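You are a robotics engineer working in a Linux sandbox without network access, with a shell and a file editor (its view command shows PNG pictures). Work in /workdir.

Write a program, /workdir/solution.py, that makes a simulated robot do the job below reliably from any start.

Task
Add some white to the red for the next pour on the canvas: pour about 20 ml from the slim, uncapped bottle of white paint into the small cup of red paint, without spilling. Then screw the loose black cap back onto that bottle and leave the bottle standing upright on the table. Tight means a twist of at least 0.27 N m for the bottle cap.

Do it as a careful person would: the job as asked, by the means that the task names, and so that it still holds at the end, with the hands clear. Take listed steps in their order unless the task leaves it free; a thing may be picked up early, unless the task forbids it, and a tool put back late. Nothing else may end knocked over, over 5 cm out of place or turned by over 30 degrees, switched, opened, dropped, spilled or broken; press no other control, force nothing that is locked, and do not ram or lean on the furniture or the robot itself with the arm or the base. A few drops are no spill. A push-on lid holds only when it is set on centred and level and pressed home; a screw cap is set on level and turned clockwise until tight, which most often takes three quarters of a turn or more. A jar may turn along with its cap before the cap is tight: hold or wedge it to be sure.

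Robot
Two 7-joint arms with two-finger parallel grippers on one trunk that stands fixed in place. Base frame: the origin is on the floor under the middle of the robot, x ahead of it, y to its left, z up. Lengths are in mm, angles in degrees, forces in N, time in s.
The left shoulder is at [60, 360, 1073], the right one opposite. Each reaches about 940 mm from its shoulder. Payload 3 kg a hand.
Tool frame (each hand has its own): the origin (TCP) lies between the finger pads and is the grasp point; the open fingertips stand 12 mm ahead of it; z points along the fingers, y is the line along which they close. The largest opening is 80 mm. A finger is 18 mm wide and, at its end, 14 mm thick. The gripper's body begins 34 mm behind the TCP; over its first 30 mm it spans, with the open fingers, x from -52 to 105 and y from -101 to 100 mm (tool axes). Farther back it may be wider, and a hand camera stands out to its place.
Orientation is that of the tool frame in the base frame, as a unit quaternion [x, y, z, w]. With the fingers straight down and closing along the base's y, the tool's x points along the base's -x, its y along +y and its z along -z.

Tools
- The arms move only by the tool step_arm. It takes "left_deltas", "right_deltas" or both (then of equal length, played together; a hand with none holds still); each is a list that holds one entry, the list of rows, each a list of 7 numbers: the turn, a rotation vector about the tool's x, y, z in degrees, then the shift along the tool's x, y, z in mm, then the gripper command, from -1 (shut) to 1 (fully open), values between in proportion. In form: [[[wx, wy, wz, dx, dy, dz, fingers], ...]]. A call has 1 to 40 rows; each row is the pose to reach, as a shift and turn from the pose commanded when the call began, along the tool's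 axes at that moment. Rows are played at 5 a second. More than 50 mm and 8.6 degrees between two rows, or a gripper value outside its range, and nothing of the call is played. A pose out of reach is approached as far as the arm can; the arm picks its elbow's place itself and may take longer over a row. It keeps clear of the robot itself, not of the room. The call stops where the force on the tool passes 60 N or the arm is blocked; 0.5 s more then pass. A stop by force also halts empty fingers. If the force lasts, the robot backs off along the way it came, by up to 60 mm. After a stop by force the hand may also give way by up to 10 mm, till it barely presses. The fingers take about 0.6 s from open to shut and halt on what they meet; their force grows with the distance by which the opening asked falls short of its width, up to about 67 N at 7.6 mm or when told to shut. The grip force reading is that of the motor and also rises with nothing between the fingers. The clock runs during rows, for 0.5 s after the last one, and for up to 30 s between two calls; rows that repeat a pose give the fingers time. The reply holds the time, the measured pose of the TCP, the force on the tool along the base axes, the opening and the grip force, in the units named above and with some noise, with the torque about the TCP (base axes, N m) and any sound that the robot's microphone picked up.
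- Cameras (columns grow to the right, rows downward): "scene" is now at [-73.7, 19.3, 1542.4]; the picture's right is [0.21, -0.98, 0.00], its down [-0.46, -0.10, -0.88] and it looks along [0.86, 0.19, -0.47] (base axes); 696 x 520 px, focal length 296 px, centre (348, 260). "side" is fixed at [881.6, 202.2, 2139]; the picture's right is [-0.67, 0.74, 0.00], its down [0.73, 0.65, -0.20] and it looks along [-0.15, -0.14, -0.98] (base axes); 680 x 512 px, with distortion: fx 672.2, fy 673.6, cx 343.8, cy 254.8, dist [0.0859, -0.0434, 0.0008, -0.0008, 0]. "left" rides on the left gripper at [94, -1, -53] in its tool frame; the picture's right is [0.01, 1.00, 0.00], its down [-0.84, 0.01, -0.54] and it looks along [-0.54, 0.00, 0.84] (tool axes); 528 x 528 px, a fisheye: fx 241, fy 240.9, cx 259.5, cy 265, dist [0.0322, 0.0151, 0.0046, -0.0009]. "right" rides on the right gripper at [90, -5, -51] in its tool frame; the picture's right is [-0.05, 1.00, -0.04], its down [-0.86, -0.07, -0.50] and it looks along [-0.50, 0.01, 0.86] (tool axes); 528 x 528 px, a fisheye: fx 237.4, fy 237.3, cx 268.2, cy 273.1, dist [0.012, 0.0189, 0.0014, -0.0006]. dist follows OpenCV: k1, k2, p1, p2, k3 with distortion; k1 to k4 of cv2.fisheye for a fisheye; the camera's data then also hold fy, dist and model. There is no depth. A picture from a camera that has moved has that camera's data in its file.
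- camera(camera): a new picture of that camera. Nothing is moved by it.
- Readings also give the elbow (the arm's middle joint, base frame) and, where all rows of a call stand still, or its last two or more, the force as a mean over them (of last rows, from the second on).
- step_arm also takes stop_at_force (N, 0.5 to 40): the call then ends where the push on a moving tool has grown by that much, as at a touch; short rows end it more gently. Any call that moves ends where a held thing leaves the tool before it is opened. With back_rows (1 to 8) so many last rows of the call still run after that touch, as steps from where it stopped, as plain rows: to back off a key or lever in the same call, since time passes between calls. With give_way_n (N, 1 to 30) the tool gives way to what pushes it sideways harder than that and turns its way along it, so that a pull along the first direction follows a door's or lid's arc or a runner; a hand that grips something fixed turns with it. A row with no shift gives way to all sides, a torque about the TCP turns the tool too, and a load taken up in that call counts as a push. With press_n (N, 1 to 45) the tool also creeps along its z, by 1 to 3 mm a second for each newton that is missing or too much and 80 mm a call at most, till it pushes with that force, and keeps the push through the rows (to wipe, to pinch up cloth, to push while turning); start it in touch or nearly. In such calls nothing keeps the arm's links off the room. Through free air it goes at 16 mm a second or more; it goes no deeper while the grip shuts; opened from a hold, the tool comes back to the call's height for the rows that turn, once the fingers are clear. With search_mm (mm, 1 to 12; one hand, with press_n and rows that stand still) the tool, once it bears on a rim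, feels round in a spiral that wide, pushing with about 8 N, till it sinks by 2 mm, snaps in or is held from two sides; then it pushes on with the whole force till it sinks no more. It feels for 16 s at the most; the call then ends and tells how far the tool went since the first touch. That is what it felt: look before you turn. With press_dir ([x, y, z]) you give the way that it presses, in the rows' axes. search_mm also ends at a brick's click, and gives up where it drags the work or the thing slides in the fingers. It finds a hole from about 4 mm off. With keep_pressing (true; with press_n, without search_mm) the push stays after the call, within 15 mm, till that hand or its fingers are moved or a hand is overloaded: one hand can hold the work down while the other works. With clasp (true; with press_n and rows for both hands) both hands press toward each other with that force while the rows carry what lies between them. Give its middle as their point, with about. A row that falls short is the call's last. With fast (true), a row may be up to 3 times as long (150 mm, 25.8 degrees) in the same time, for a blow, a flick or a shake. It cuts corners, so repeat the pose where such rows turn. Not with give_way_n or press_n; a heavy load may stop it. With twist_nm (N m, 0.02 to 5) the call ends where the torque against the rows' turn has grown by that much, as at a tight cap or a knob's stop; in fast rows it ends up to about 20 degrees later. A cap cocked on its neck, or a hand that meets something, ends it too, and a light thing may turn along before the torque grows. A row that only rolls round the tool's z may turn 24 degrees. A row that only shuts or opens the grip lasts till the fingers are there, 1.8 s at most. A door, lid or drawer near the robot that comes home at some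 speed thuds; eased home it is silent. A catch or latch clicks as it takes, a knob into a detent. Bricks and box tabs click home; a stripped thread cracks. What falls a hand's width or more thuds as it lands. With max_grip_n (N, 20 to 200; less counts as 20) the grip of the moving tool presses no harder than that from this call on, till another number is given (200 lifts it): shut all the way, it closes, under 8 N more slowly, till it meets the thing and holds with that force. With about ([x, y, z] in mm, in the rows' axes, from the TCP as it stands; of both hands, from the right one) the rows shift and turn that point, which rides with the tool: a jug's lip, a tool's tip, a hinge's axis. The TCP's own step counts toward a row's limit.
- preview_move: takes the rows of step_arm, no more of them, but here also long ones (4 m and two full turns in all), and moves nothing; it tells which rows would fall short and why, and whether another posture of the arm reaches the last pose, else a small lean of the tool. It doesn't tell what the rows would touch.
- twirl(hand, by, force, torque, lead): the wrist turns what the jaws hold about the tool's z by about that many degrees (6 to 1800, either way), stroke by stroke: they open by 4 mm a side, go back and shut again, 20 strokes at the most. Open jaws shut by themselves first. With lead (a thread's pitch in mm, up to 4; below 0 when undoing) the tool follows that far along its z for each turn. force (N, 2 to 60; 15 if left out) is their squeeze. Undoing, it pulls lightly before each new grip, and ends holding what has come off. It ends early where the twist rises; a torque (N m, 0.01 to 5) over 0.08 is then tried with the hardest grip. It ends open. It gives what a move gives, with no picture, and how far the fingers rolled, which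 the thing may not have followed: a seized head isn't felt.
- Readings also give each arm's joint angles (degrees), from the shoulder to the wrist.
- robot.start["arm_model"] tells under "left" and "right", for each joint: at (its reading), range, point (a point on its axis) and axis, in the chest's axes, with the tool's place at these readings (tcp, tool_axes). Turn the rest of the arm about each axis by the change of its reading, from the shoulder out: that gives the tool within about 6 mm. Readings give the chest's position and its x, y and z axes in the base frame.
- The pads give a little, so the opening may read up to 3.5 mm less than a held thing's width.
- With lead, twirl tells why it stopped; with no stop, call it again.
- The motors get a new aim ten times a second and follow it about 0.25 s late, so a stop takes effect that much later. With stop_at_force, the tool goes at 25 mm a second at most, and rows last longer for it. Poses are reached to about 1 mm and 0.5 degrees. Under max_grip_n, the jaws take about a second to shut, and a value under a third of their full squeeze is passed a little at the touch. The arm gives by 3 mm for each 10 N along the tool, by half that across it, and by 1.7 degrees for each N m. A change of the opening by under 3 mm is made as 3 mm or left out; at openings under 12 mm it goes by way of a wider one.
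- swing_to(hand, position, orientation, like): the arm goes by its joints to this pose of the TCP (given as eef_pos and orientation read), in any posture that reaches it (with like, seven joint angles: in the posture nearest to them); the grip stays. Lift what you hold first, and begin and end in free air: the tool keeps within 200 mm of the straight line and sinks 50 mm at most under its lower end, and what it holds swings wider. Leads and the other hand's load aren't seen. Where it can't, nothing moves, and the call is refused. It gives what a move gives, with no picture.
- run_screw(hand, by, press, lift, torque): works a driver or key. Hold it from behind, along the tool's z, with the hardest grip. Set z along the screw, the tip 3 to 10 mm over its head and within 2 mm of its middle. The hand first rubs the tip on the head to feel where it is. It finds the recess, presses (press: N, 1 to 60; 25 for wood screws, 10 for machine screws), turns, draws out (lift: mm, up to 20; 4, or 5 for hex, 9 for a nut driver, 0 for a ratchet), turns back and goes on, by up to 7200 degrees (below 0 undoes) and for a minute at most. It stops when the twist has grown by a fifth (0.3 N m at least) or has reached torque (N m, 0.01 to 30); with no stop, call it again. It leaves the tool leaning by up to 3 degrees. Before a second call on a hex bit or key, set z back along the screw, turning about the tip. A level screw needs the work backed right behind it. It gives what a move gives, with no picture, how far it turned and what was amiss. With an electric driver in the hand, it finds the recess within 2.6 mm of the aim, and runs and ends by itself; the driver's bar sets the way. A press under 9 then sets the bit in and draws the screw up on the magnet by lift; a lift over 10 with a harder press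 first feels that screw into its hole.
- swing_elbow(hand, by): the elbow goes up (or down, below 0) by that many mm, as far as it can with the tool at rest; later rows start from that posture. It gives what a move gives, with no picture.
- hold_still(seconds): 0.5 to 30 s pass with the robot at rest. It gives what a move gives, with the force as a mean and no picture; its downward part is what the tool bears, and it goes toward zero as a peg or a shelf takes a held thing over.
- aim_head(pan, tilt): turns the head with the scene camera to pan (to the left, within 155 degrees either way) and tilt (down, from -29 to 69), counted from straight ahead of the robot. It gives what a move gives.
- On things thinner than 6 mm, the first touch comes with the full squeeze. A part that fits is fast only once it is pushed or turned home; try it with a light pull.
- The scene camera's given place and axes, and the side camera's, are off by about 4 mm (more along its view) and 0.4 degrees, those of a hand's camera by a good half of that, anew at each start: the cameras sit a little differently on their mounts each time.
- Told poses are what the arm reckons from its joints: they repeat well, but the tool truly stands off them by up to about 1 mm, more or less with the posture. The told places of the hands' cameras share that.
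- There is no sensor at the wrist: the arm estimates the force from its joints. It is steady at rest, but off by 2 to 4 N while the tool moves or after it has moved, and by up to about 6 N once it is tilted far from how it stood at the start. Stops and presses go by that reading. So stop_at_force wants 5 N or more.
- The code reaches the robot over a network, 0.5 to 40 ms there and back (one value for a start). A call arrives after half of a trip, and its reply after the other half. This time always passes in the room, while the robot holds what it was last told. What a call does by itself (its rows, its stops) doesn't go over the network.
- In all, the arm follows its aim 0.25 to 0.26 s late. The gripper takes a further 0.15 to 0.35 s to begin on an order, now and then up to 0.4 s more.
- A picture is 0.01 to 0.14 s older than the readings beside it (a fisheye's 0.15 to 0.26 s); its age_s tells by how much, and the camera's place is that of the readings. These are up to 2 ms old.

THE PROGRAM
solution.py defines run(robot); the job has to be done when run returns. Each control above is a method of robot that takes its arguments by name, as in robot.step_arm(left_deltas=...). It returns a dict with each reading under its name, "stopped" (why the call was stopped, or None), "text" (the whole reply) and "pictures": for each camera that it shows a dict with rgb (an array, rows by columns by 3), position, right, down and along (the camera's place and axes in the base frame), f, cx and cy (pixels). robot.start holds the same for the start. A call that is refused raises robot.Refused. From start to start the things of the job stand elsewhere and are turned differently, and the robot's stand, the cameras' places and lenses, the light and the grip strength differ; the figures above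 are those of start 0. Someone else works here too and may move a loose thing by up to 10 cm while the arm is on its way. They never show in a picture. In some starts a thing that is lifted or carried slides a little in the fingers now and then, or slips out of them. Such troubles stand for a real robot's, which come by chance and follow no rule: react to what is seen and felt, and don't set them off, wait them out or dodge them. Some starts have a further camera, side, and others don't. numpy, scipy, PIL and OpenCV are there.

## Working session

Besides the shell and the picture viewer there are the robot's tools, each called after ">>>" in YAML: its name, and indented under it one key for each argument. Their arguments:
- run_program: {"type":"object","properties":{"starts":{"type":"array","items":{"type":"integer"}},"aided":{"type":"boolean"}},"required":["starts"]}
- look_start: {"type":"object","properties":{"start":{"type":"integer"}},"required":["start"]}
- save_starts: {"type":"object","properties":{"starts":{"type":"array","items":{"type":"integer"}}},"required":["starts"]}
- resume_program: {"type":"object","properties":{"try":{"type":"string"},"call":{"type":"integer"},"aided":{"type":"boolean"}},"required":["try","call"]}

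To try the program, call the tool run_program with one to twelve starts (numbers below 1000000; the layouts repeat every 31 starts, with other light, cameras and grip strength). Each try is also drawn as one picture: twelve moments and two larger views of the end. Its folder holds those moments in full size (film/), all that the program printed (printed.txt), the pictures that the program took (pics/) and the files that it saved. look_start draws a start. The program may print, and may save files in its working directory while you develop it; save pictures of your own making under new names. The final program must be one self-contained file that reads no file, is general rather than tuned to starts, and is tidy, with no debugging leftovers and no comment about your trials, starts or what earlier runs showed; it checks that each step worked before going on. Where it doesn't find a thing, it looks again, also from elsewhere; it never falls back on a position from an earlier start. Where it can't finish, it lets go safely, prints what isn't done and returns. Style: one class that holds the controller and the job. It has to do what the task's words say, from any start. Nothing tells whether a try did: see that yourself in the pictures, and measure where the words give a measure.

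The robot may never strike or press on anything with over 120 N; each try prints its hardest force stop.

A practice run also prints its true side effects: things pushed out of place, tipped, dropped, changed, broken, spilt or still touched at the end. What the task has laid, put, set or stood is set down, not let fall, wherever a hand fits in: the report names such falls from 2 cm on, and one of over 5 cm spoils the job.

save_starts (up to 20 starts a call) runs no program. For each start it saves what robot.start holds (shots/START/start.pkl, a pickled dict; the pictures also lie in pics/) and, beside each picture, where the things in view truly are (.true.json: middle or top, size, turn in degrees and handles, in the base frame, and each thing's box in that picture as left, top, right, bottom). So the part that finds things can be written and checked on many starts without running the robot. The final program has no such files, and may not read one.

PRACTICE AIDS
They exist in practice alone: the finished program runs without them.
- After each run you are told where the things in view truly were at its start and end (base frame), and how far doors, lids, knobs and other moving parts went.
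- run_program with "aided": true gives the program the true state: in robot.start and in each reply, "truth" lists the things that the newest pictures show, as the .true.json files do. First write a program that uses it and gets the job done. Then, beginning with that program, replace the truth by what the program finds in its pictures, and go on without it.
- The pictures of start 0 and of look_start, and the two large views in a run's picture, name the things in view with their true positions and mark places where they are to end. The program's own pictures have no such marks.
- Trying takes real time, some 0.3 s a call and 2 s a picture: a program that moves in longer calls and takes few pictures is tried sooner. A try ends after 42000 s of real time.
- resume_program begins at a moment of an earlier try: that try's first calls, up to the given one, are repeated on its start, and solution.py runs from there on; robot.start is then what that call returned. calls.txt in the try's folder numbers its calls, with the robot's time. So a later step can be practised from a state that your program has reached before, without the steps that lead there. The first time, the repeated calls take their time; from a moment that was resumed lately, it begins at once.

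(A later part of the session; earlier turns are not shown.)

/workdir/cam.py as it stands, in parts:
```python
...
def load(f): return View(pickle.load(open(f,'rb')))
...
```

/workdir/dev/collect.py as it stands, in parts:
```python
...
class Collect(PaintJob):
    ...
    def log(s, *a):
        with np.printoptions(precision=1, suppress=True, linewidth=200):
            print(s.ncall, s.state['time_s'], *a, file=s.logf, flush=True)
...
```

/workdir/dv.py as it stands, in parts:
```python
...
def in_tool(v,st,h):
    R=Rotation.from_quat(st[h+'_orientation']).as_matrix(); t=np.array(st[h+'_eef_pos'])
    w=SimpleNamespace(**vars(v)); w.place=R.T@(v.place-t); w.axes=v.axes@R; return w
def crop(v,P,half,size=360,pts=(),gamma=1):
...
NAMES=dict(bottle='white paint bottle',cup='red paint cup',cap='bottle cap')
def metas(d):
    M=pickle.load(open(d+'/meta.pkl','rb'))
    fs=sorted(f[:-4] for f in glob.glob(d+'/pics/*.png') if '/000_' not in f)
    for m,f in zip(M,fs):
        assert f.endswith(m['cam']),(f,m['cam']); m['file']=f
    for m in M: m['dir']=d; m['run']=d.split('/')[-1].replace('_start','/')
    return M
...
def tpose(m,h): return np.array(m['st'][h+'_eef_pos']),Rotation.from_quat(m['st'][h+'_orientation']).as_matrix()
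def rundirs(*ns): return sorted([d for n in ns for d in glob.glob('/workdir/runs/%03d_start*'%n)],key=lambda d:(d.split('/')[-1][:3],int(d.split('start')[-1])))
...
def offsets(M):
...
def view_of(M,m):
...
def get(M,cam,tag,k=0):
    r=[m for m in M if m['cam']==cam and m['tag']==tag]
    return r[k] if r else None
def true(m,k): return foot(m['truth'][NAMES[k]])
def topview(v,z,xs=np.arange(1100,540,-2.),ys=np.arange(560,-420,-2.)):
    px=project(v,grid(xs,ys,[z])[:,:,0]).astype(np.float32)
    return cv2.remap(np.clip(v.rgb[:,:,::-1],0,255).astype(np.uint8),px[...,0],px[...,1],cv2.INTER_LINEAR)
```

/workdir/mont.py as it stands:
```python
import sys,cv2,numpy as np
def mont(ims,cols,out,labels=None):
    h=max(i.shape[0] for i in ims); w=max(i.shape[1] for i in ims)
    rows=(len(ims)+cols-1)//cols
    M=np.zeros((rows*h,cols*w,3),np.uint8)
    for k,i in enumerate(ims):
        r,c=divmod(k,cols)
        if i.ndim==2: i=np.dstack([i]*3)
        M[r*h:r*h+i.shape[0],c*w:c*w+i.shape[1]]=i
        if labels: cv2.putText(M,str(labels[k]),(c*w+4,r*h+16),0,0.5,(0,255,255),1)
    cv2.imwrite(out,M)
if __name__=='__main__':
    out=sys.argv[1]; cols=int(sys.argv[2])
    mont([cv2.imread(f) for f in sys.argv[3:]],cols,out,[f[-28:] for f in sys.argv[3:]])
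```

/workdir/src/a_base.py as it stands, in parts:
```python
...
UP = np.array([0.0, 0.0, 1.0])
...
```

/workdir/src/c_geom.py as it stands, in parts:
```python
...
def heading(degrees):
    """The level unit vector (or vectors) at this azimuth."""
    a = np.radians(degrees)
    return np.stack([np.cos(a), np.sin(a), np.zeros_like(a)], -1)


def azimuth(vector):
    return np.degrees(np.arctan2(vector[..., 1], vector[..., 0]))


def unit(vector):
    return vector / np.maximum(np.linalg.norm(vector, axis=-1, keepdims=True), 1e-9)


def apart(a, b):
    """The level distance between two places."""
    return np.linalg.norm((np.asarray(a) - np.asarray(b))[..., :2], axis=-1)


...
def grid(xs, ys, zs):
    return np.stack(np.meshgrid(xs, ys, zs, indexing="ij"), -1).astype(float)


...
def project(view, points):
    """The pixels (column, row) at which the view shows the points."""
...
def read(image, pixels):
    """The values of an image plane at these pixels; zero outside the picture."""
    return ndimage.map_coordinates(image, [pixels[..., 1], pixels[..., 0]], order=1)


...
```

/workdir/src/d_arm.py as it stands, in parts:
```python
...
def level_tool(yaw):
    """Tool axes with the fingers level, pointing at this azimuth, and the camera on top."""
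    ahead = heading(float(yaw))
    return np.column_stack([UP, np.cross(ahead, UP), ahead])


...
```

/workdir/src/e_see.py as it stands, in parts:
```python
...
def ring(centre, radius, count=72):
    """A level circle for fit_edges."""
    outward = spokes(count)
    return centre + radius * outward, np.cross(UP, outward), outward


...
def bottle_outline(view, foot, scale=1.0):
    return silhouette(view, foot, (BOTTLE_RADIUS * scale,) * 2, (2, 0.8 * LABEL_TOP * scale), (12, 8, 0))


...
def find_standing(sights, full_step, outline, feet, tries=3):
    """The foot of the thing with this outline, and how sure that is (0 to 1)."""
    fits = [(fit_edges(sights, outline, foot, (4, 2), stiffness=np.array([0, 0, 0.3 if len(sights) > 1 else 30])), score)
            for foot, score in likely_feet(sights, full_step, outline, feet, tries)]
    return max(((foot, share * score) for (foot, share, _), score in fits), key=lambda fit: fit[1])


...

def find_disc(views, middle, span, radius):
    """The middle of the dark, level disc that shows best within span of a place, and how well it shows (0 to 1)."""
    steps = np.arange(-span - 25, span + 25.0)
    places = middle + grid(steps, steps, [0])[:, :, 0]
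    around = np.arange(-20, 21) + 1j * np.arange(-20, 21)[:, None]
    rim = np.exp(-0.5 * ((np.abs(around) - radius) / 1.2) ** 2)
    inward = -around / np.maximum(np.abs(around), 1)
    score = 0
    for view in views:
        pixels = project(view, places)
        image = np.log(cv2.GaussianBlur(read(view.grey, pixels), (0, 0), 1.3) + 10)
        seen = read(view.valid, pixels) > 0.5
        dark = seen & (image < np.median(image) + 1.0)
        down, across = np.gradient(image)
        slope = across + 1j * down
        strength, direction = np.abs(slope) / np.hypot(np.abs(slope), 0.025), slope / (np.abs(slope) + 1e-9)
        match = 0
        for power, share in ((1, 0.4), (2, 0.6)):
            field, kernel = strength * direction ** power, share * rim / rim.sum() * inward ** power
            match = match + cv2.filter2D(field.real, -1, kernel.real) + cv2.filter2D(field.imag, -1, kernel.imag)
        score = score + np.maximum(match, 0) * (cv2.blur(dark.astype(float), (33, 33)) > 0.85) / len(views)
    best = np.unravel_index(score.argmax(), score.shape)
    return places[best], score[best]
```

View /workdir/v/a.png

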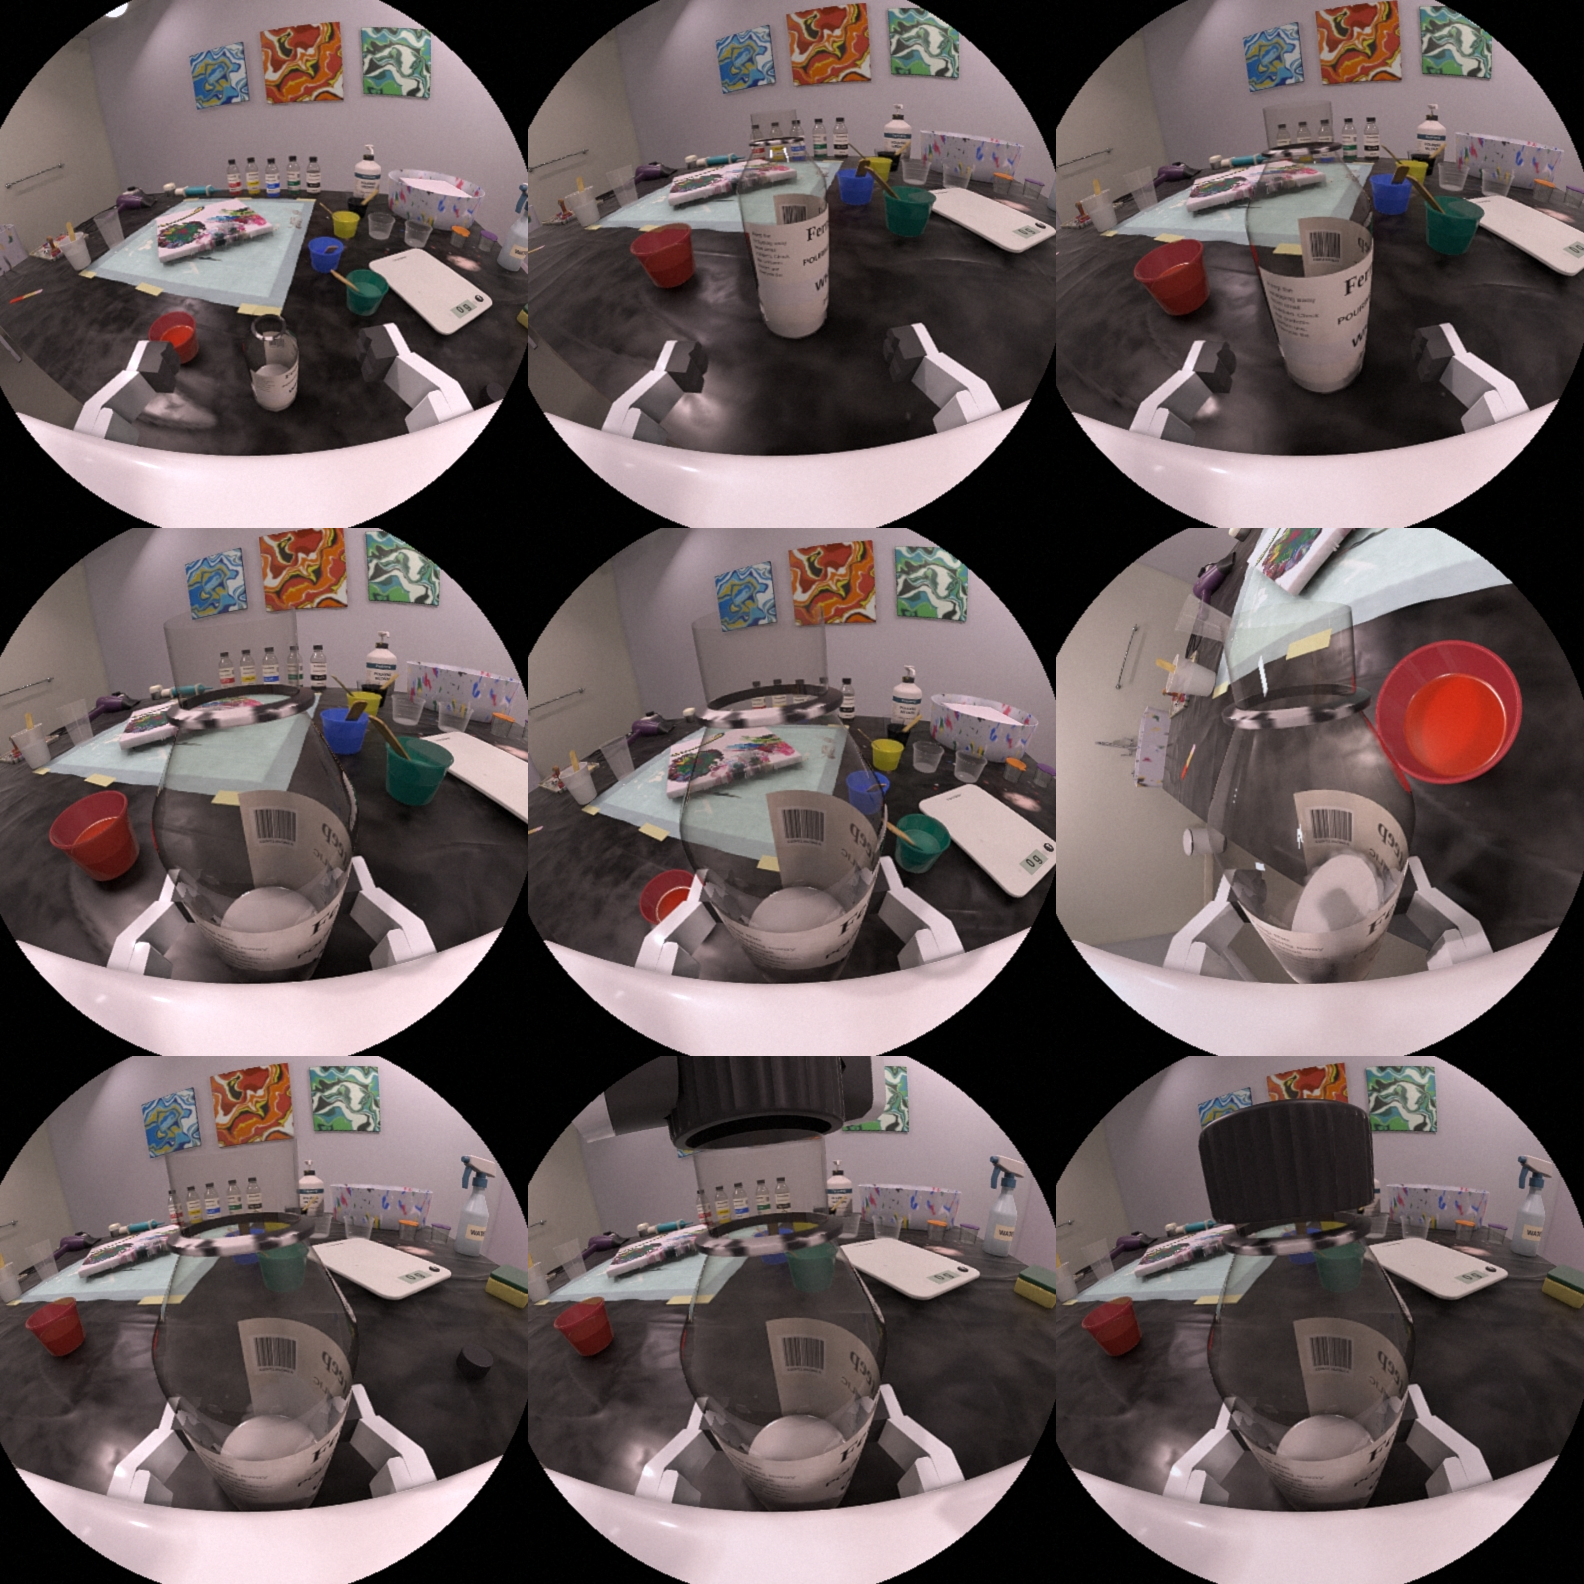

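```bash
cd /workdir && python3 - <<'E'
s=open('src/e_see.py').read()
i=s.index('def find_disc')
s=s[:i]+'''def find_disc(views, middle, span, radius):
    """The middle of the dark, level disc that shows best within span of a place, and how well it shows (0 to 1)."""
    steps = np.arange(-span - 20, span + 20.0)
    places = middle + grid(steps, steps, [0])[:, :, 0]
    around = np.arange(-20, 21) + 1j * np.arange(-20, 21)[:, None]
    rim, core = np.exp(-0.5 * (np.abs(around) - radius) ** 2), np.abs(around) < radius - 3.3
    inward = -around / np.maximum(np.abs(around), 1)
    score = 0
    for view in views:
        pixels = project(view, places)
        image = np.log(cv2.GaussianBlur(read(view.grey, pixels), (0, 0), 1.0) + 10)
        dark = (read(view.valid, pixels) > 0.5) & (image < np.median(image) + 1.0)
        down, across = np.gradient(image - 0.7 * cv2.GaussianBlur(image, (0, 0), 2.5))
        slope = across + 1j * down
        strength, direction = np.abs(slope) / np.hypot(np.abs(slope), 0.02), slope / (np.abs(slope) + 1e-9)
        match = -0.5 * cv2.filter2D(strength, -1, core / core.sum())
        for power, share in ((1, 0.2), (2, 0.5), (4, 0.3)):
            field, kernel = strength * direction ** power, share * rim / rim.sum() * inward ** power
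            match = match + cv2.filter2D(field.real, -1, kernel.real) + cv2.filter2D(field.imag, -1, kernel.imag)
        score = score + np.maximum(match, 0) * (cv2.blur(dark.astype(float), (33, 33)) > 0.85) / len(views)
    score, places = score[20:-20, 20:-20], places[20:-20, 20:-20]
    best = np.unravel_index(score.argmax(), score.shape)
    return places[best], score[best]
'''
open('src/e_see.py','w').write(s)
E
cat > t.py <<'E'
from dv import *
import time
rng=np.random.default_rng(0)
for d in rundirs(11,12):
    M=metas(d); out=[]
    for tags in (('up',),('up','pre'),('pre',),('pre','pre2')):
        ms=[get(M,'left',t) for t in tags]; vs=[view_of(M,m) for m in ms]; b=true(ms[-1],'bottle'); R=tpose(ms[-1],'left')[1]
        g=b+rng.normal(0,[4,4,2]); s=np.arange(-130,131,5.)
        t0=time.time()
        f,q=find_standing([(v,v.white) for v in vs],30,bottle_outline,g+grid(s,s,[0]))
        out.append('%s %.2f'%(np.round(((f-b)@R)[::-1],1),q))
    print(M[0]['run'],*out,'%.1f'%(time.time()-t0),sep=' | ')
E
python3 t.py
```

```text
011/0 | [-1.4  3.6  1.3] 0.95 | [-2.   3.4  1.5] 0.87 | [-0.2  3.7 -1.4] 0.67 | [-0.6  3.9 -0.6] 0.60 | 0.1
011/2 | [10.7  3.4 -2.5] 0.65 | [ 11.8   3.2 -12.4] 0.48 | [ 4.4  1.4 -0.3] 0.53 | [ 3.7  1.6 -2.3] 0.55 | 0.1
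011/3 | [ 0.1  1.6 -1.5] 0.89 | [-0.1 -0.6  0.2] 0.51 | [ 0.3 -0.7 -0.3] 0.68 | [35.4 11.1  1.7] 0.27 | 0.2
011/4 | [ 0.1 -0.2  1.6] 0.86 | [ 0.1 -0.5  1.1] 0.79 | [ 0.2 -0.8  0.5] 0.67 | [-2.1 -5.   5.4] 0.27 | 0.2
011/6 | [1.7 0.1 0.7] 0.74 | [ 2.1  0.3 -1.2] 0.71 | [0.5 0.4 0.9] 0.68 | [ 1.6  0.4 -0.7] 0.78 | 0.1
011/7 | [ 1.6 -0.6  3.5] 0.64 | [ 2.8 -0.5  0. ] 0.53 | [-3.6 -0.2  1.3] 0.46 | [-2.4 -0.4  9.3] 0.72 | 0.2
011/8 | [ 0.3 -0.4  3.6] 0.82 | [ 1.  -0.9  0.9] 0.77 | [ 1.4 -1.2  0.4] 0.68 | [ 2.6 -1.5 -0.8] 0.68 | 0.2
011/10 | [0.5 0.6 1.2] 0.75 | [-1.  -0.1  2.9] 0.79 | [ 1.6 -0.4 -0.9] 0.57 | [-1.4 -0.2  3.2] 0.70 | 0.1
011/11 | [ 2.3 -0.3 -2.7] 0.68 | [ 0.1 -0.3  2.2] 0.80 | [ 0.2 -0.3  1.7] 0.68 | [ 0.3 -0.5  2.2] 0.68 | 0.2
011/12 | [ 6.8 65.2 -1.2] 0.33 | [-2.3 -0.3  6.1] 0.48 | [-0.   0.2  2.8] 0.64 | [-0.  -0.5  3.6] 0.49 | 0.2
011/13 | [ 2.1 -0.7  0.2] 0.75 | [ 1.5 -0.7  1.9] 0.71 | [ 3.4 -1.1 -1.1] 0.71 | [ 2.2 -1.   0.6] 0.57 | 0.1
011/14 | [ 2.5  1.4 -0. ] 0.86 | [ 3.2  1.8 -1.8] 0.79 | [1.5 2.1 0.7] 0.83 | [ 5.2  1.9 -4.6] 0.56 | 0.1
012/15 | [ 1.3 -0.8 -3.8] 0.79 | [-1.4 -0.9  2.8] 0.71 | [ 1.9 -0.2 -1.7] 0.57 | [ 0.6 -0.5 -0.4] 0.61 | 0.1
012/16 | [ 0.6  0.3 -2.4] 0.75 | [-2.4 -0.   6.9] 0.95 | [-0.3  0.3  3.6] 0.89 | [-0.8 -0.4  4.3] 0.84 | 0.2
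012/17 | [0.1 1.2 2.1] 0.64 | [-3.2  0.7  6. ] 0.77 | [ 3.1  1.5 -3. ] 0.61 | [ 0.2 -0.2  7.4] 0.61 | 0.1
012/18 | [0.5 1.4 1.2] 0.79 | [0.1 1.5 1.9] 0.71 | [0.7 1.5 0.7] 0.64 | [0.9 1.1 0.6] 0.62 | 0.1
012/19 | [ 2.1  0.1 -0.6] 0.96 | [-0.1  0.3  2.4] 0.89 | [ 2.4 -0.1 -1.3] 0.79 | [-0.2  0.2  2.7] 0.91 | 0.2
012/20 | [1.1 0.5 0.3] 0.81 | [-1.6  0.6  3.3] 0.61 | [ 1.5  1.1 -1.6] 0.70 | [-1.4 -0.5  2.1] 0.48 | 0.1
012/21 | [ 0.4  3.  -1.7] 0.89 | [-0.6  3.   1.2] 0.93 | [ 0.8  3.2 -1. ] 0.86 | [-0.4  2.7  0.8] 0.86 | 0.2
012/23 | [ 1.6 -1.2 -1.4] 0.82 | [-0.3 -0.9  2.6] 0.74 | [ 4.1 -1.2 -3.5] 0.61 | [ 0.9 -0.6  1.1] 0.70 | 0.2
012/24 | [-1.1 -1.4  1.7] 0.86 | [-1.6 -1.2  4.7] 0.61 | [ 2.4 -0.8 -0.6] 0.71 | [ 1.  -0.8  1.3] 0.71 | 0.1
012/25 | [ 0.3 -0.1  1.6] 0.82 | [-0.6  0.2  4.8] 0.79 | [ 4.2  0.4 -1.4] 0.57 | [-0.5  0.1  4.9] 0.77 | 0.1
012/26 | [ 0.9 -1.4 -1.2] 0.81 | [ 0.6 -1.3 -0.8] 0.72 | [ 1.1 -1.3 -1.6] 0.69 | [ 0.7 -1.3 -0.2] 0.73 | 0.2
012/27 | [ 3.   1.5 -2.6] 0.71 | [ 2.4  1.3 -0.6] 0.73 | [ 6.2  2.  -5.9] 0.50 | [ 2.   1.1 -0.3] 0.67 | 0.1
```

```bash
cd /workdir && cat > t.py <<'E'
from dv import *
ims=[];lab=[]
for d in rundirs(11,12):
    M=metas(d)
    if int(M[0]['run'][4:]) not in (0,2,3,4,7,12,21,27): continue
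    for tag in ('up','pre','pre2'):
        m=get(M,'left',tag); v=view_of(M,m); b=true(m,'bottle')
        dist=np.linalg.norm(b+70*UP-v.place)
        ims.append(crop(v,b+75*UP,241*(85 if tag!='up' else 65)/dist,260,[bottle_outline(v,b)[0],ring(b+136*UP,16,24)[0],ring(b+92*UP,26.7,24)[0]],0.7)); lab.append(M[0]['run'][4:]+tag)
mont(ims,6,'v/a.png',lab)
E
python3 t.py
```

```text
(no output)
```

View /workdir/v/a.png

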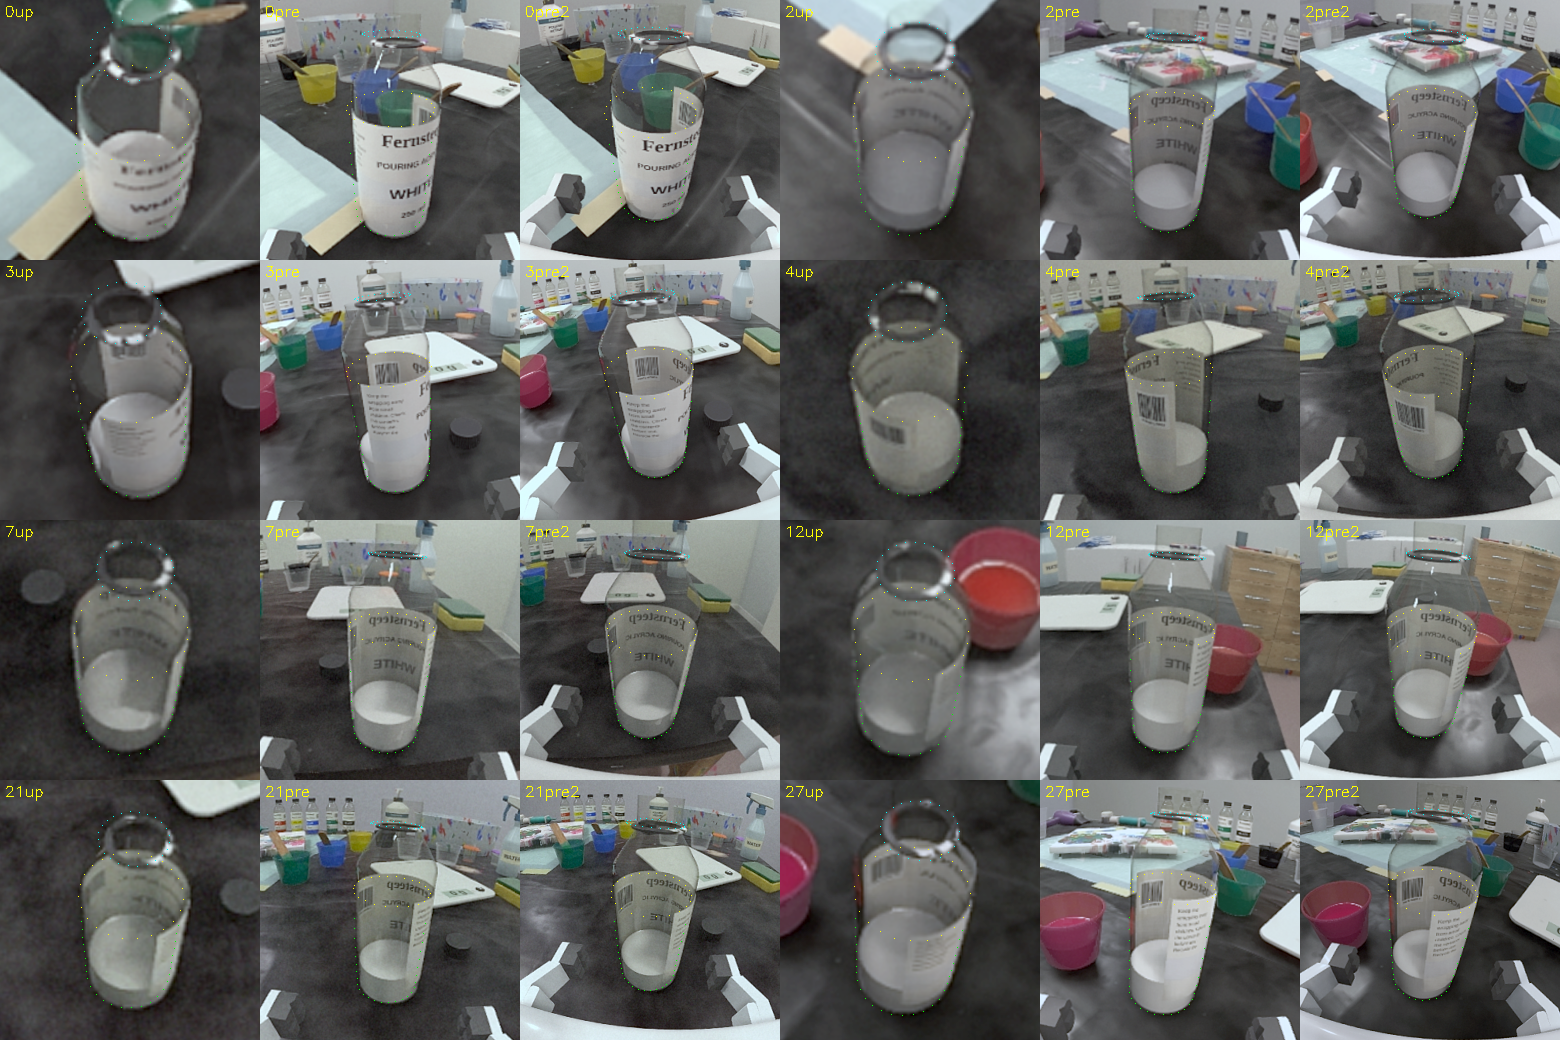

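```bash
cd /workdir && cat > t.py <<'E'
from dv import *
for d in rundirs(11,12):
    M=metas(d); out=[]
    for tag in ('at','held','lifted','tilt0b','set'):
        m=get(M,'left',tag)
        if m is None: continue
        p,R=tpose(m,'left'); t=m['truth'][NAMES['bottle']]
        out.append('%s t%.1f%s'%(np.round((np.array(t['centre'])-p)@R,1),t['tilt'],'' if NAMES['bottle'] in m['seen'] else '?'))
    print(M[0]['run'],offsets(M)['left'],get(M,'left','held')['st']['left_finger_gap'],*out,sep=' | ')
print(t)
E
python3 t.py
```

```text
011/0 | [-0.31  3.08 -1.3 ] | 50.8 | [14.1 -0.9  0. ] t0.0 | [14.  -1.9 -0.9] t0.0 | [13.3 -2.1 -0.7] t0.0 | [13.7 -0.7 -0.5] t0.0 | [13.7 -2.1  0.5] t0.0
011/2 | [0.35 1.58 0.69] | 51.2 | [12.4  0.1  0.3] t0.0 | [12.6  0.1  0.3] t0.0 | [12.8  0.6 -0.1] t0.0 | [13.5  0.6 -1. ] t0.0 | [12.8  0.3  0.1] t0.0
011/3 | [-0.53  0.97  1.61] | 50.8 | [12.6  1.3 -0.5] t0.0 | [12.8  0.6  0.2] t0.0 | [12.9  0.2 -0.2] t0.0 | [12.6  0.4 -0.2] t1.0 | [11.9  0.8  0. ] t1.0
011/4 | [ 0.29  3.25 -0.98] | 50.5 | [14.1  1.4 -0.9] t0.0 | [13.8  0.5 -0.6] t0.0 | [14.1 -0.5 -1.1] t0.0 | [13.5  0.4 -1.4] t0.0 | [13.8  0.3 -0.9] t0.0
011/6 | [-3.31 -0.23  3.41] | 50.4 | [13.1 -0.7  0.3] t0.0 | [12.7  0.2 -0.2] t0.0 | [13.1  0.2  0.2] t0.0 | [13.4  0.5  0.3] t0.0 | [12.8  0.3  0.4] t0.0
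011/7 | [-2.87  1.26 -0.14] | 50.7 | [13.   0.2  0.7] t0.0 | [12.5  0.1 -0.3] t0.0 | [12.8 -0.4  0.2] t0.0 | [11.8 -0.4  0.5] t0.0 | [12.5 -0.3  0.2] t0.0
011/8 | [ 1.96  0.32 -3.3 ] | 51.3 | [13.   1.2 -0.3] t0.0 | [12.7 -0.1 -0.1] t0.0 | [12.7 -0.2  0.3] t0.0 | [12.2 -0.2 -0.1] t0.0 | [12.5 -1.1 -0.4] t0.0
011/10 | [-0.1   1.36 -1.11] | 51.1 | [13.   0.9 -1.4] t0.0 | [13.  -0.1 -1.4] t0.0 | [13.2  0.3 -1.1] t0.0 | [12.9 -0.2  0.9] t0.0 | [12.7  0.4  0.5] t0.0
011/11 | [-1.97 -3.05  0.1 ] | 51.1 | [13.2  0.5 -0.9] t0.0 | [13.  -0.6 -0.7] t0.0 | [13.1 -0.1 -0.9] t0.0 | [12.2  0.6 -1.8] t1.0 | [12.3  0.2 -2.3] t0.0
011/12 | [-1.71 -0.03  2.1 ] | 52.2 | [13.7 -0.8 -0.3] t0.0 | [13.8 -0.3  0.2] t0.0 | [13.2 -0.1  0.8] t0.0 | [13.7 -0.1 -0.1] t0.0 | [13.7  0.3  1. ] t0.0
011/13 | [-3.23  2.74  1.69] | 50.9 | [14.5  0.2  0.4] t0.0 | [14.4  0.2  0.5] t0.0 | [14.1  0.2 -0. ] t0.0 | [14.1 -0.5  0.6] t0.0 | [14.3  0.   0.9] t0.0
011/14 | [0.6  0.93 2.4 ] | 51.1 | [13.8  0.1 -0.2] t0.0 | [13.5  0.1 -0.5] t0.0 | [14.3 -0.6 -0.6] t0.0 | [13.4 -0.   0.4] t0.0 | [14.3 -0.1  1.5] t0.0
012/15 | [-1.03  1.38  2.95] | 51.6 | [13.   0.6  0.1] t0.0 | [13.1  0.1 -0.2] t0.0 | [13.4  1.  -0.5] t0.0 | [12.7  0.7  1.2] t0.0 | [12.3  0.7  1.5] t0.0
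012/16 | [1.6  0.09 5.23] | 50.1 | [14.5  0.2 -0.6] t0.0 | [14.2 -0.1 -0.5] t0.0 | [13.8  0.2 -0.3] t0.0 | [14.3  0.2 -0.3] t1.0 | [14.2 -0.2 -0.3] t0.0
012/17 | [ 3.29 -1.8   0.73] | 51.3 | [13.7  0.5 -0.1] t0.0 | [13.8  0.5 -0.1] t0.0 | [13.3  0.2 -0.7] t0.0 | [14.1  0.4  0.6] t0.0 | [13.4  0.4  0.5] t0.0
012/18 | [-1.94 -0.31  3.18] | 51.2 | [13.8  0.1  0.6] t0.0 | [13.6  0.2  0.5] t0.0 | [14.  -0.7  1. ] t0.0 | [13.9  0.1  1.1] t1.0 | [13.9 -0.8  1.1] t0.0
012/19 | [ 2.41  1.08 -1.04] | 51.5 | [14.3  0.2 -0.4] t0.0 | [14.4  0.1 -0.3] t0.0 | [14.4  0.   0.2] t0.0 | [14.   0.  -0.4] t0.0 | [14.2  0.1  0.2] t0.0
012/20 | [ 2.48  0.09 -0.17] | 51.2 | [13.7  0.8 -0.6] t0.0 | [13.7  0.  -0.9] t0.0 | [13.7  0.5 -1. ] t0.0 | [14.2  0.5 -1.4] t0.0 | [13.7  0.3 -1.3] t0.0
012/21 | [1.33 1.11 1.35] | 50.9 | [14.1 -0.4  0. ] t0.0 | [14.1 -1.4 -0. ] t0.0 | [14.2 -1.4 -0.2] t0.0 | [14.8 -0.9  0.4] t0.0 | [14.1 -0.7 -0.7] t0.0
012/23 | [-0.47  0.64  0.3 ] | 50.4 | [12.9  0.8 -1.1] t0.0 | [12.5  0.8 -1.2] t0.0 | [12.1  0.2 -1.5] t0.0 | [13.1  0.6 -1.1] t0.0 | [12.4 -0.2 -1.2] t0.0
012/24 | [-2.36 -1.18  1.53] | 51.1 | [14.1  0.5 -0.4] t0.0 | [14.3  0.4 -0.3] t0.0 | [14.7 -0.1 -0.5] t0.0 | [14.   0.7  0.1] t0.0 | [14.  -0.1  0.8] t0.0
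012/25 | [-4.44  2.62  1.72] | 51.8 | [13.2  1.  -0.4] t0.0 | [13.3  0.2 -0.2] t0.0 | [13.1 -0.  -0.1] t0.0 | [12.5  0.4  0.2] t0.0 | [12.9  0.1  0.1] t0.0
012/26 | [-3.49  0.76  1.5 ] | 52.5 | [12.8  0.1 -0.2] t0.0 | [12.7  0.2 -0.3] t0.0 | [13.3  0.1 -1. ] t0.0 | [12.5  0.4 -0.3] t1.0 | [12.7  0.1 -0.6] t0.0
012/27 | [-1.47  1.83  0.77] | 51.7 | [13.9  0.3 -0.5] t0.0 | [14.   0.2 -0.3] t0.0 | [14.   0.3  0.4] t0.0 | [13.2  0.1  0.3] t0.0 | [14.  0. -0.] t0.0
{'name': 'white paint bottle', 'centre': [736.0, -80.0, 872.0], 'size': [54.0, 54.0, 153.0], 'yaw': 51.0, 'tilt': 0, 'foot_top_z': [795.0, 948.0]}
```

```bash
cd /workdir && cat > t.py <<'E'
from dv import *
import pickle
acc=0;accg=0;n=0;ims=[];lab=[]
for d in rundirs(11,12):
    M=metas(d)
    for tag in ('held','lifted','tilt60','set'):
        m=get(M,'left',tag)
        if m is None: continue
        v=in_tool(view_of(M,m),m['st'],'left'); p,R=tpose(get(M,'left','held'),'left'); b=(true(get(M,'left','held'),'bottle')-p)@R; b[1]=0
        if tag=='lifted':
            c=b+[136,0,0]; a=np.radians(np.arange(0,360,10)); 
            rg=lambda h,r: b+np.stack([0*a+h,r*np.cos(a),r*np.sin(a)],1)
            ims.append(crop(v,c+[4,0,0],100,390,[rg(136,16),rg(153,13)],0.7)[60:320]); lab.append(M[0]['run'])
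mont(ims,4,'v/a.png',lab)
E
python3 t.py
```

```text
(no output)
```

View /workdir/v/a.png

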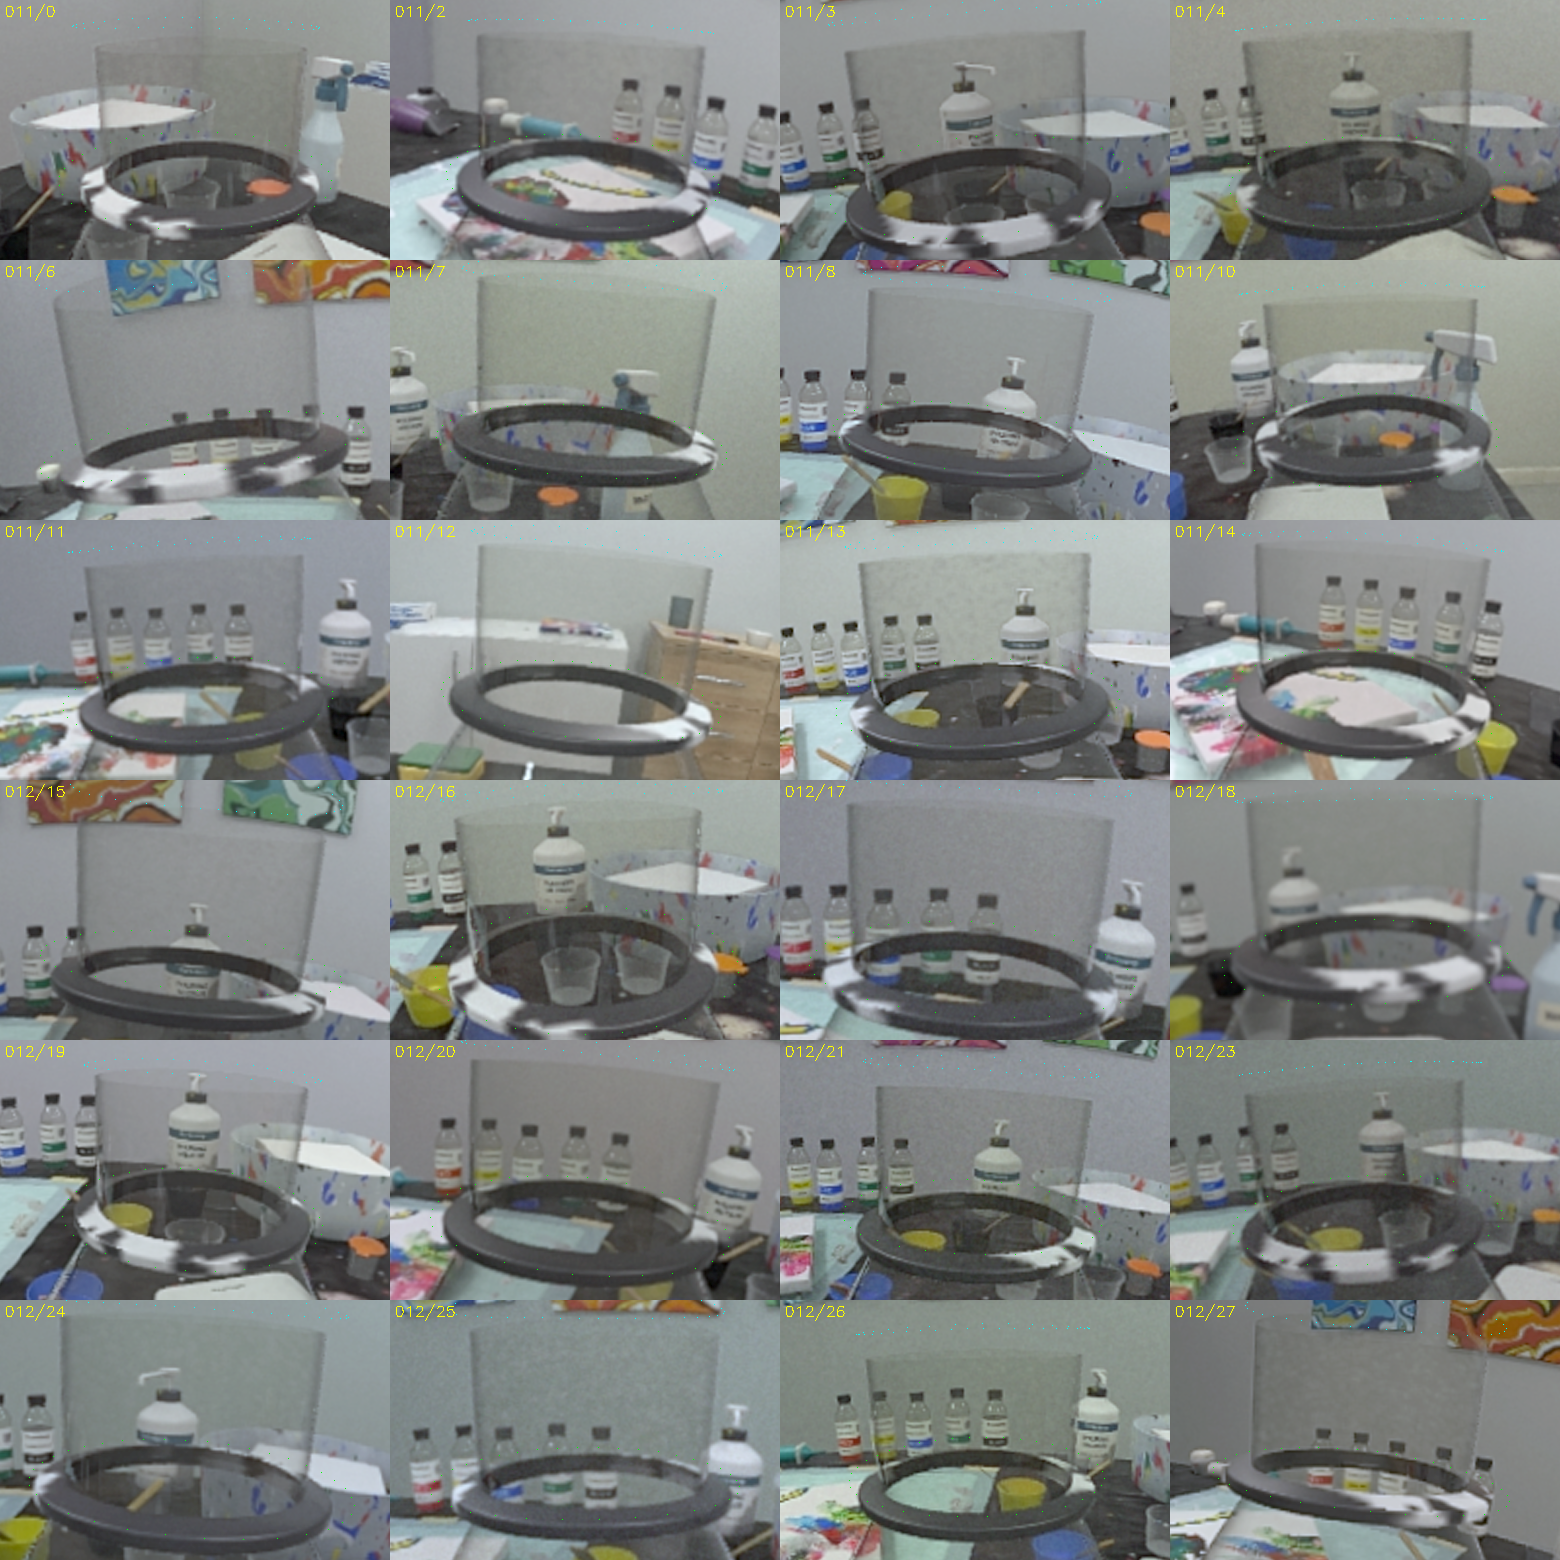

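```bash
cd /workdir && cat > t.py <<'E'
from dv import *
import pickle
D=[]
for d in rundirs(11,12):
    M=metas(d)
    for tag in ('held','lift15','lifted','tilt0','tilt60','tilt0b','overspot','set'):
        m=get(M,'left',tag)
        if m is None: continue
        v=in_tool(view_of(M,m),m['st'],'left'); p,R=tpose(m,'left'); b=(np.array(m['truth'][NAMES['bottle']]['centre'])-p)@R-[76.5,0,0]
        v.rgb=np.clip(v.rgb,0,255).astype(np.uint8); del v.white,v.red; v.grey=v.grey.astype(np.float16); v.valid=v.valid.astype(np.uint8)
        D.append((M[0]['run'],tag,v,b))
pickle.dump(D,open('v/held.pkl','wb'))
E
python3 t.py; ls -la v/held.pkl
cat > t2.py <<'E'
from dv import *
import time
D=pickle.load(open('v/held.pkl','rb'))
L=level_tool(0)
def up(v):
    w=SimpleNamespace(**vars(v)); w.place=L@v.place; w.axes=v.axes@L.T; w.grey=v.grey.astype(np.float32); return w
def field(v,s,g0):
    im=np.log(cv2.GaussianBlur(v.grey,(0,0),s)+20); dn,ac=np.gradient(im); sl=ac+1j*dn; a=np.abs(sl)
    return (a/np.hypot(a,g0)*(sl/(a+1e-9))**2)
def sc(v,F,P,T):
    px=project(v,P); t=unit(project(v,P+0.1*T)-px); n=-(t[...,0]+1j*t[...,1])**2
    return read(F.real,px)*n.real+read(F.imag,px)*n.imag
def arc(r,z,a0,a1,n):
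    o=heading(np.linspace(a0,a1,n)); return r*o+z*UP,np.cross(UP,o)
rs=np.arange(9,30,.25); zs=np.arange(80,156,.25)
G=grid(rs,zs,[0])[:,:,0]
parts=[arc(15.5,134.5,115,245,14),arc(12.5,137,130,230,8),arc(12.5,134.5,-55,55,8),arc(14,137,-70,70,10),arc(26.7,92,0,345,24)]
for it in range(2):
    P=np.concatenate([p[0] for p in parts]);T=np.concatenate([p[1] for p in parts])
    for sd in (-1,1):
        q=np.array([12*heading(180+sd*77.)+z*UP for z in np.linspace(140,150,8)]); P=np.vstack([P,q]);T=np.vstack([T,0*q+UP])
    A=[0,0,0];n=0
    for run,tag,v,b in D[::3]:
        w=up(v); F=field(w,1.0,.015); b=L@b; b[1]=0
        c=b+grid(np.arange(-3,3.1,.5),np.arange(-1,1.1,.25),np.arange(-2.5,2.6,.25)).reshape(-1,3)
        S=sc(w,F,c[:,None]+P,T).mean(1); b=c[S.argmax()]
        for k,(a0,a1) in enumerate([(115,245),(-75,75)]):
            o=heading(np.linspace(a0,a1,20)); A[k]=A[k]+sc(w,F,b+G[...,0,None,None]*o+G[...,1,None,None]*UP,np.cross(UP,o)).mean(-1)
        dist=apart(w.place,b); h=np.degrees(np.arccos(G[...,0]/dist)); az=azimuth(w.place-b)
        A[2]=A[2]+np.abs(sum(read(np.abs(F),project(w,b+G[...,0,None]*heading(az+sd*h)+G[...,1,None]*UP)) for sd in (-1,1)))/2-.3
        n+=1
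    break
ims=[]
for a in A:
    a=a/n; mx=(a==ndimage.maximum_filter(a,5))&(a>.3)
    print([(*G[i,j,:2],round(a[i,j],2)) for i,j in zip(*np.nonzero(mx))].__repr__().replace('np.float64','').replace('np.float32','')[:900])
    ims.append(cv2.resize(np.clip(a.T[::-1]*300,0,255).astype(np.uint8),None,fx=3,fy=3))
cv2.imwrite('v/a.png',np.hstack(ims))
E
python3 t2.py
```

```text
-rw-r--r-- 1 agent agent 321263890 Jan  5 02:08 v/held.pkl
[((9.0), (131.25), (0.46)), ((10.0), (133.0), (0.47)), ((10.75), (152.75), (0.3)), ((12.0), (132.75), (0.53)), ((12.0), (136.5), (0.51)), ((12.0), (152.75), (0.31)), ((15.0), (134.5), (0.61)), ((15.25), (135.75), (0.46)), ((22.75), (80.0), (0.3)), ((24.5), (84.0), (0.38)), ((24.5), (85.5), (0.38)), ((25.0), (80.25), (0.35)), ((25.25), (104.5), (0.33)), ((25.75), (82.0), (0.37)), ((26.25), (83.5), (0.37)), ((26.25), (106.25), (0.37)), ((26.5), (108.25), (0.32)), ((26.75), (89.0), (0.43)), ((26.75), (109.5), (0.3)), ((27.0), (92.5), (0.47)), ((27.5), (87.5), (0.4)), ((27.5), (94.0), (0.47)), ((27.75), (80.0), (0.47)), ((27.75), (88.25), (0.41)), ((27.75), (95.0), (0.46)), ((29.75), (83.25), (0.35)), ((29.75), (85.25), (0.34)), ((29.75), (86.25), (0.34)), ((29.75), (91.75), (0.31))]
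[((9.25), (152.75), (0.34)), ((10.75), (135.0), (0.78)), ((10.75), (152.75), (0.33)), ((11.25), (137.25), (0.7)), ((11.5), (134.75), (0.79)), ((12.0), (152.75), (0.32)), ((20.5), (121.75), (0.32)), ((21.25), (119.25), (0.31)), ((21.25), (132.0), (0.38)), ((22.75), (118.75), (0.31)), ((23.5), (118.25), (0.31)), ((23.75), (131.0), (0.36)), ((24.25), (133.25), (0.36)), ((26.75), (131.0), (0.34)), ((27.25), (94.75), (0.56)), ((27.25), (130.0), (0.34)), ((27.75), (132.0), (0.33)), ((29.0), (128.75), (0.31)), ((29.5), (131.5), (0.34))]
[((9.0), (95.5), (0.43)), ((9.0), (107.25), (0.43)), ((9.0), (119.25), (0.34)), ((9.0), (120.5), (0.33)), ((9.0), (122.5), (0.35)), ((9.0), (144.0), (0.37)), ((9.25), (105.75), (0.44)), ((9.25), (131.75), (0.55)), ((9.5), (80.0), (0.33)), ((9.5), (81.5), (0.31)), ((9.5), (123.75), (0.35)), ((9.5), (136.75), (0.62)), ((9.75), (102.5), (0.3)), ((9.75), (114.75), (0.4)), ((9.75), (122.25), (0.35)), ((10.0), (109.5), (0.36)), ((10.25), (129.5), (0.62)), ((10.5), (98.5), (0.39)), ((10.75), (96.25), (0.44)), ((10.75), (106.75), (0.43)), ((11.0), (117.5), (0.33)), ((11.0), (123.25), (0.38)), ((11.25), (105.75), (0.43)), ((11.25), (114.5), (0.41)), ((11.25), (119.0), (0.33)), ((11.25), (120.0), (0.32)), ((11.5), (94.75), (0.43)), ((11.5), (125.75), (0.4)), ((11.75), (135.75), (0.66)), ((12.0), (80.0), (0.34)), ((12.0), (95.75), (0.44)), ((12.0), (130.75), (0.63)), ((12.0), (138.0), (0.66)), ((12
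```

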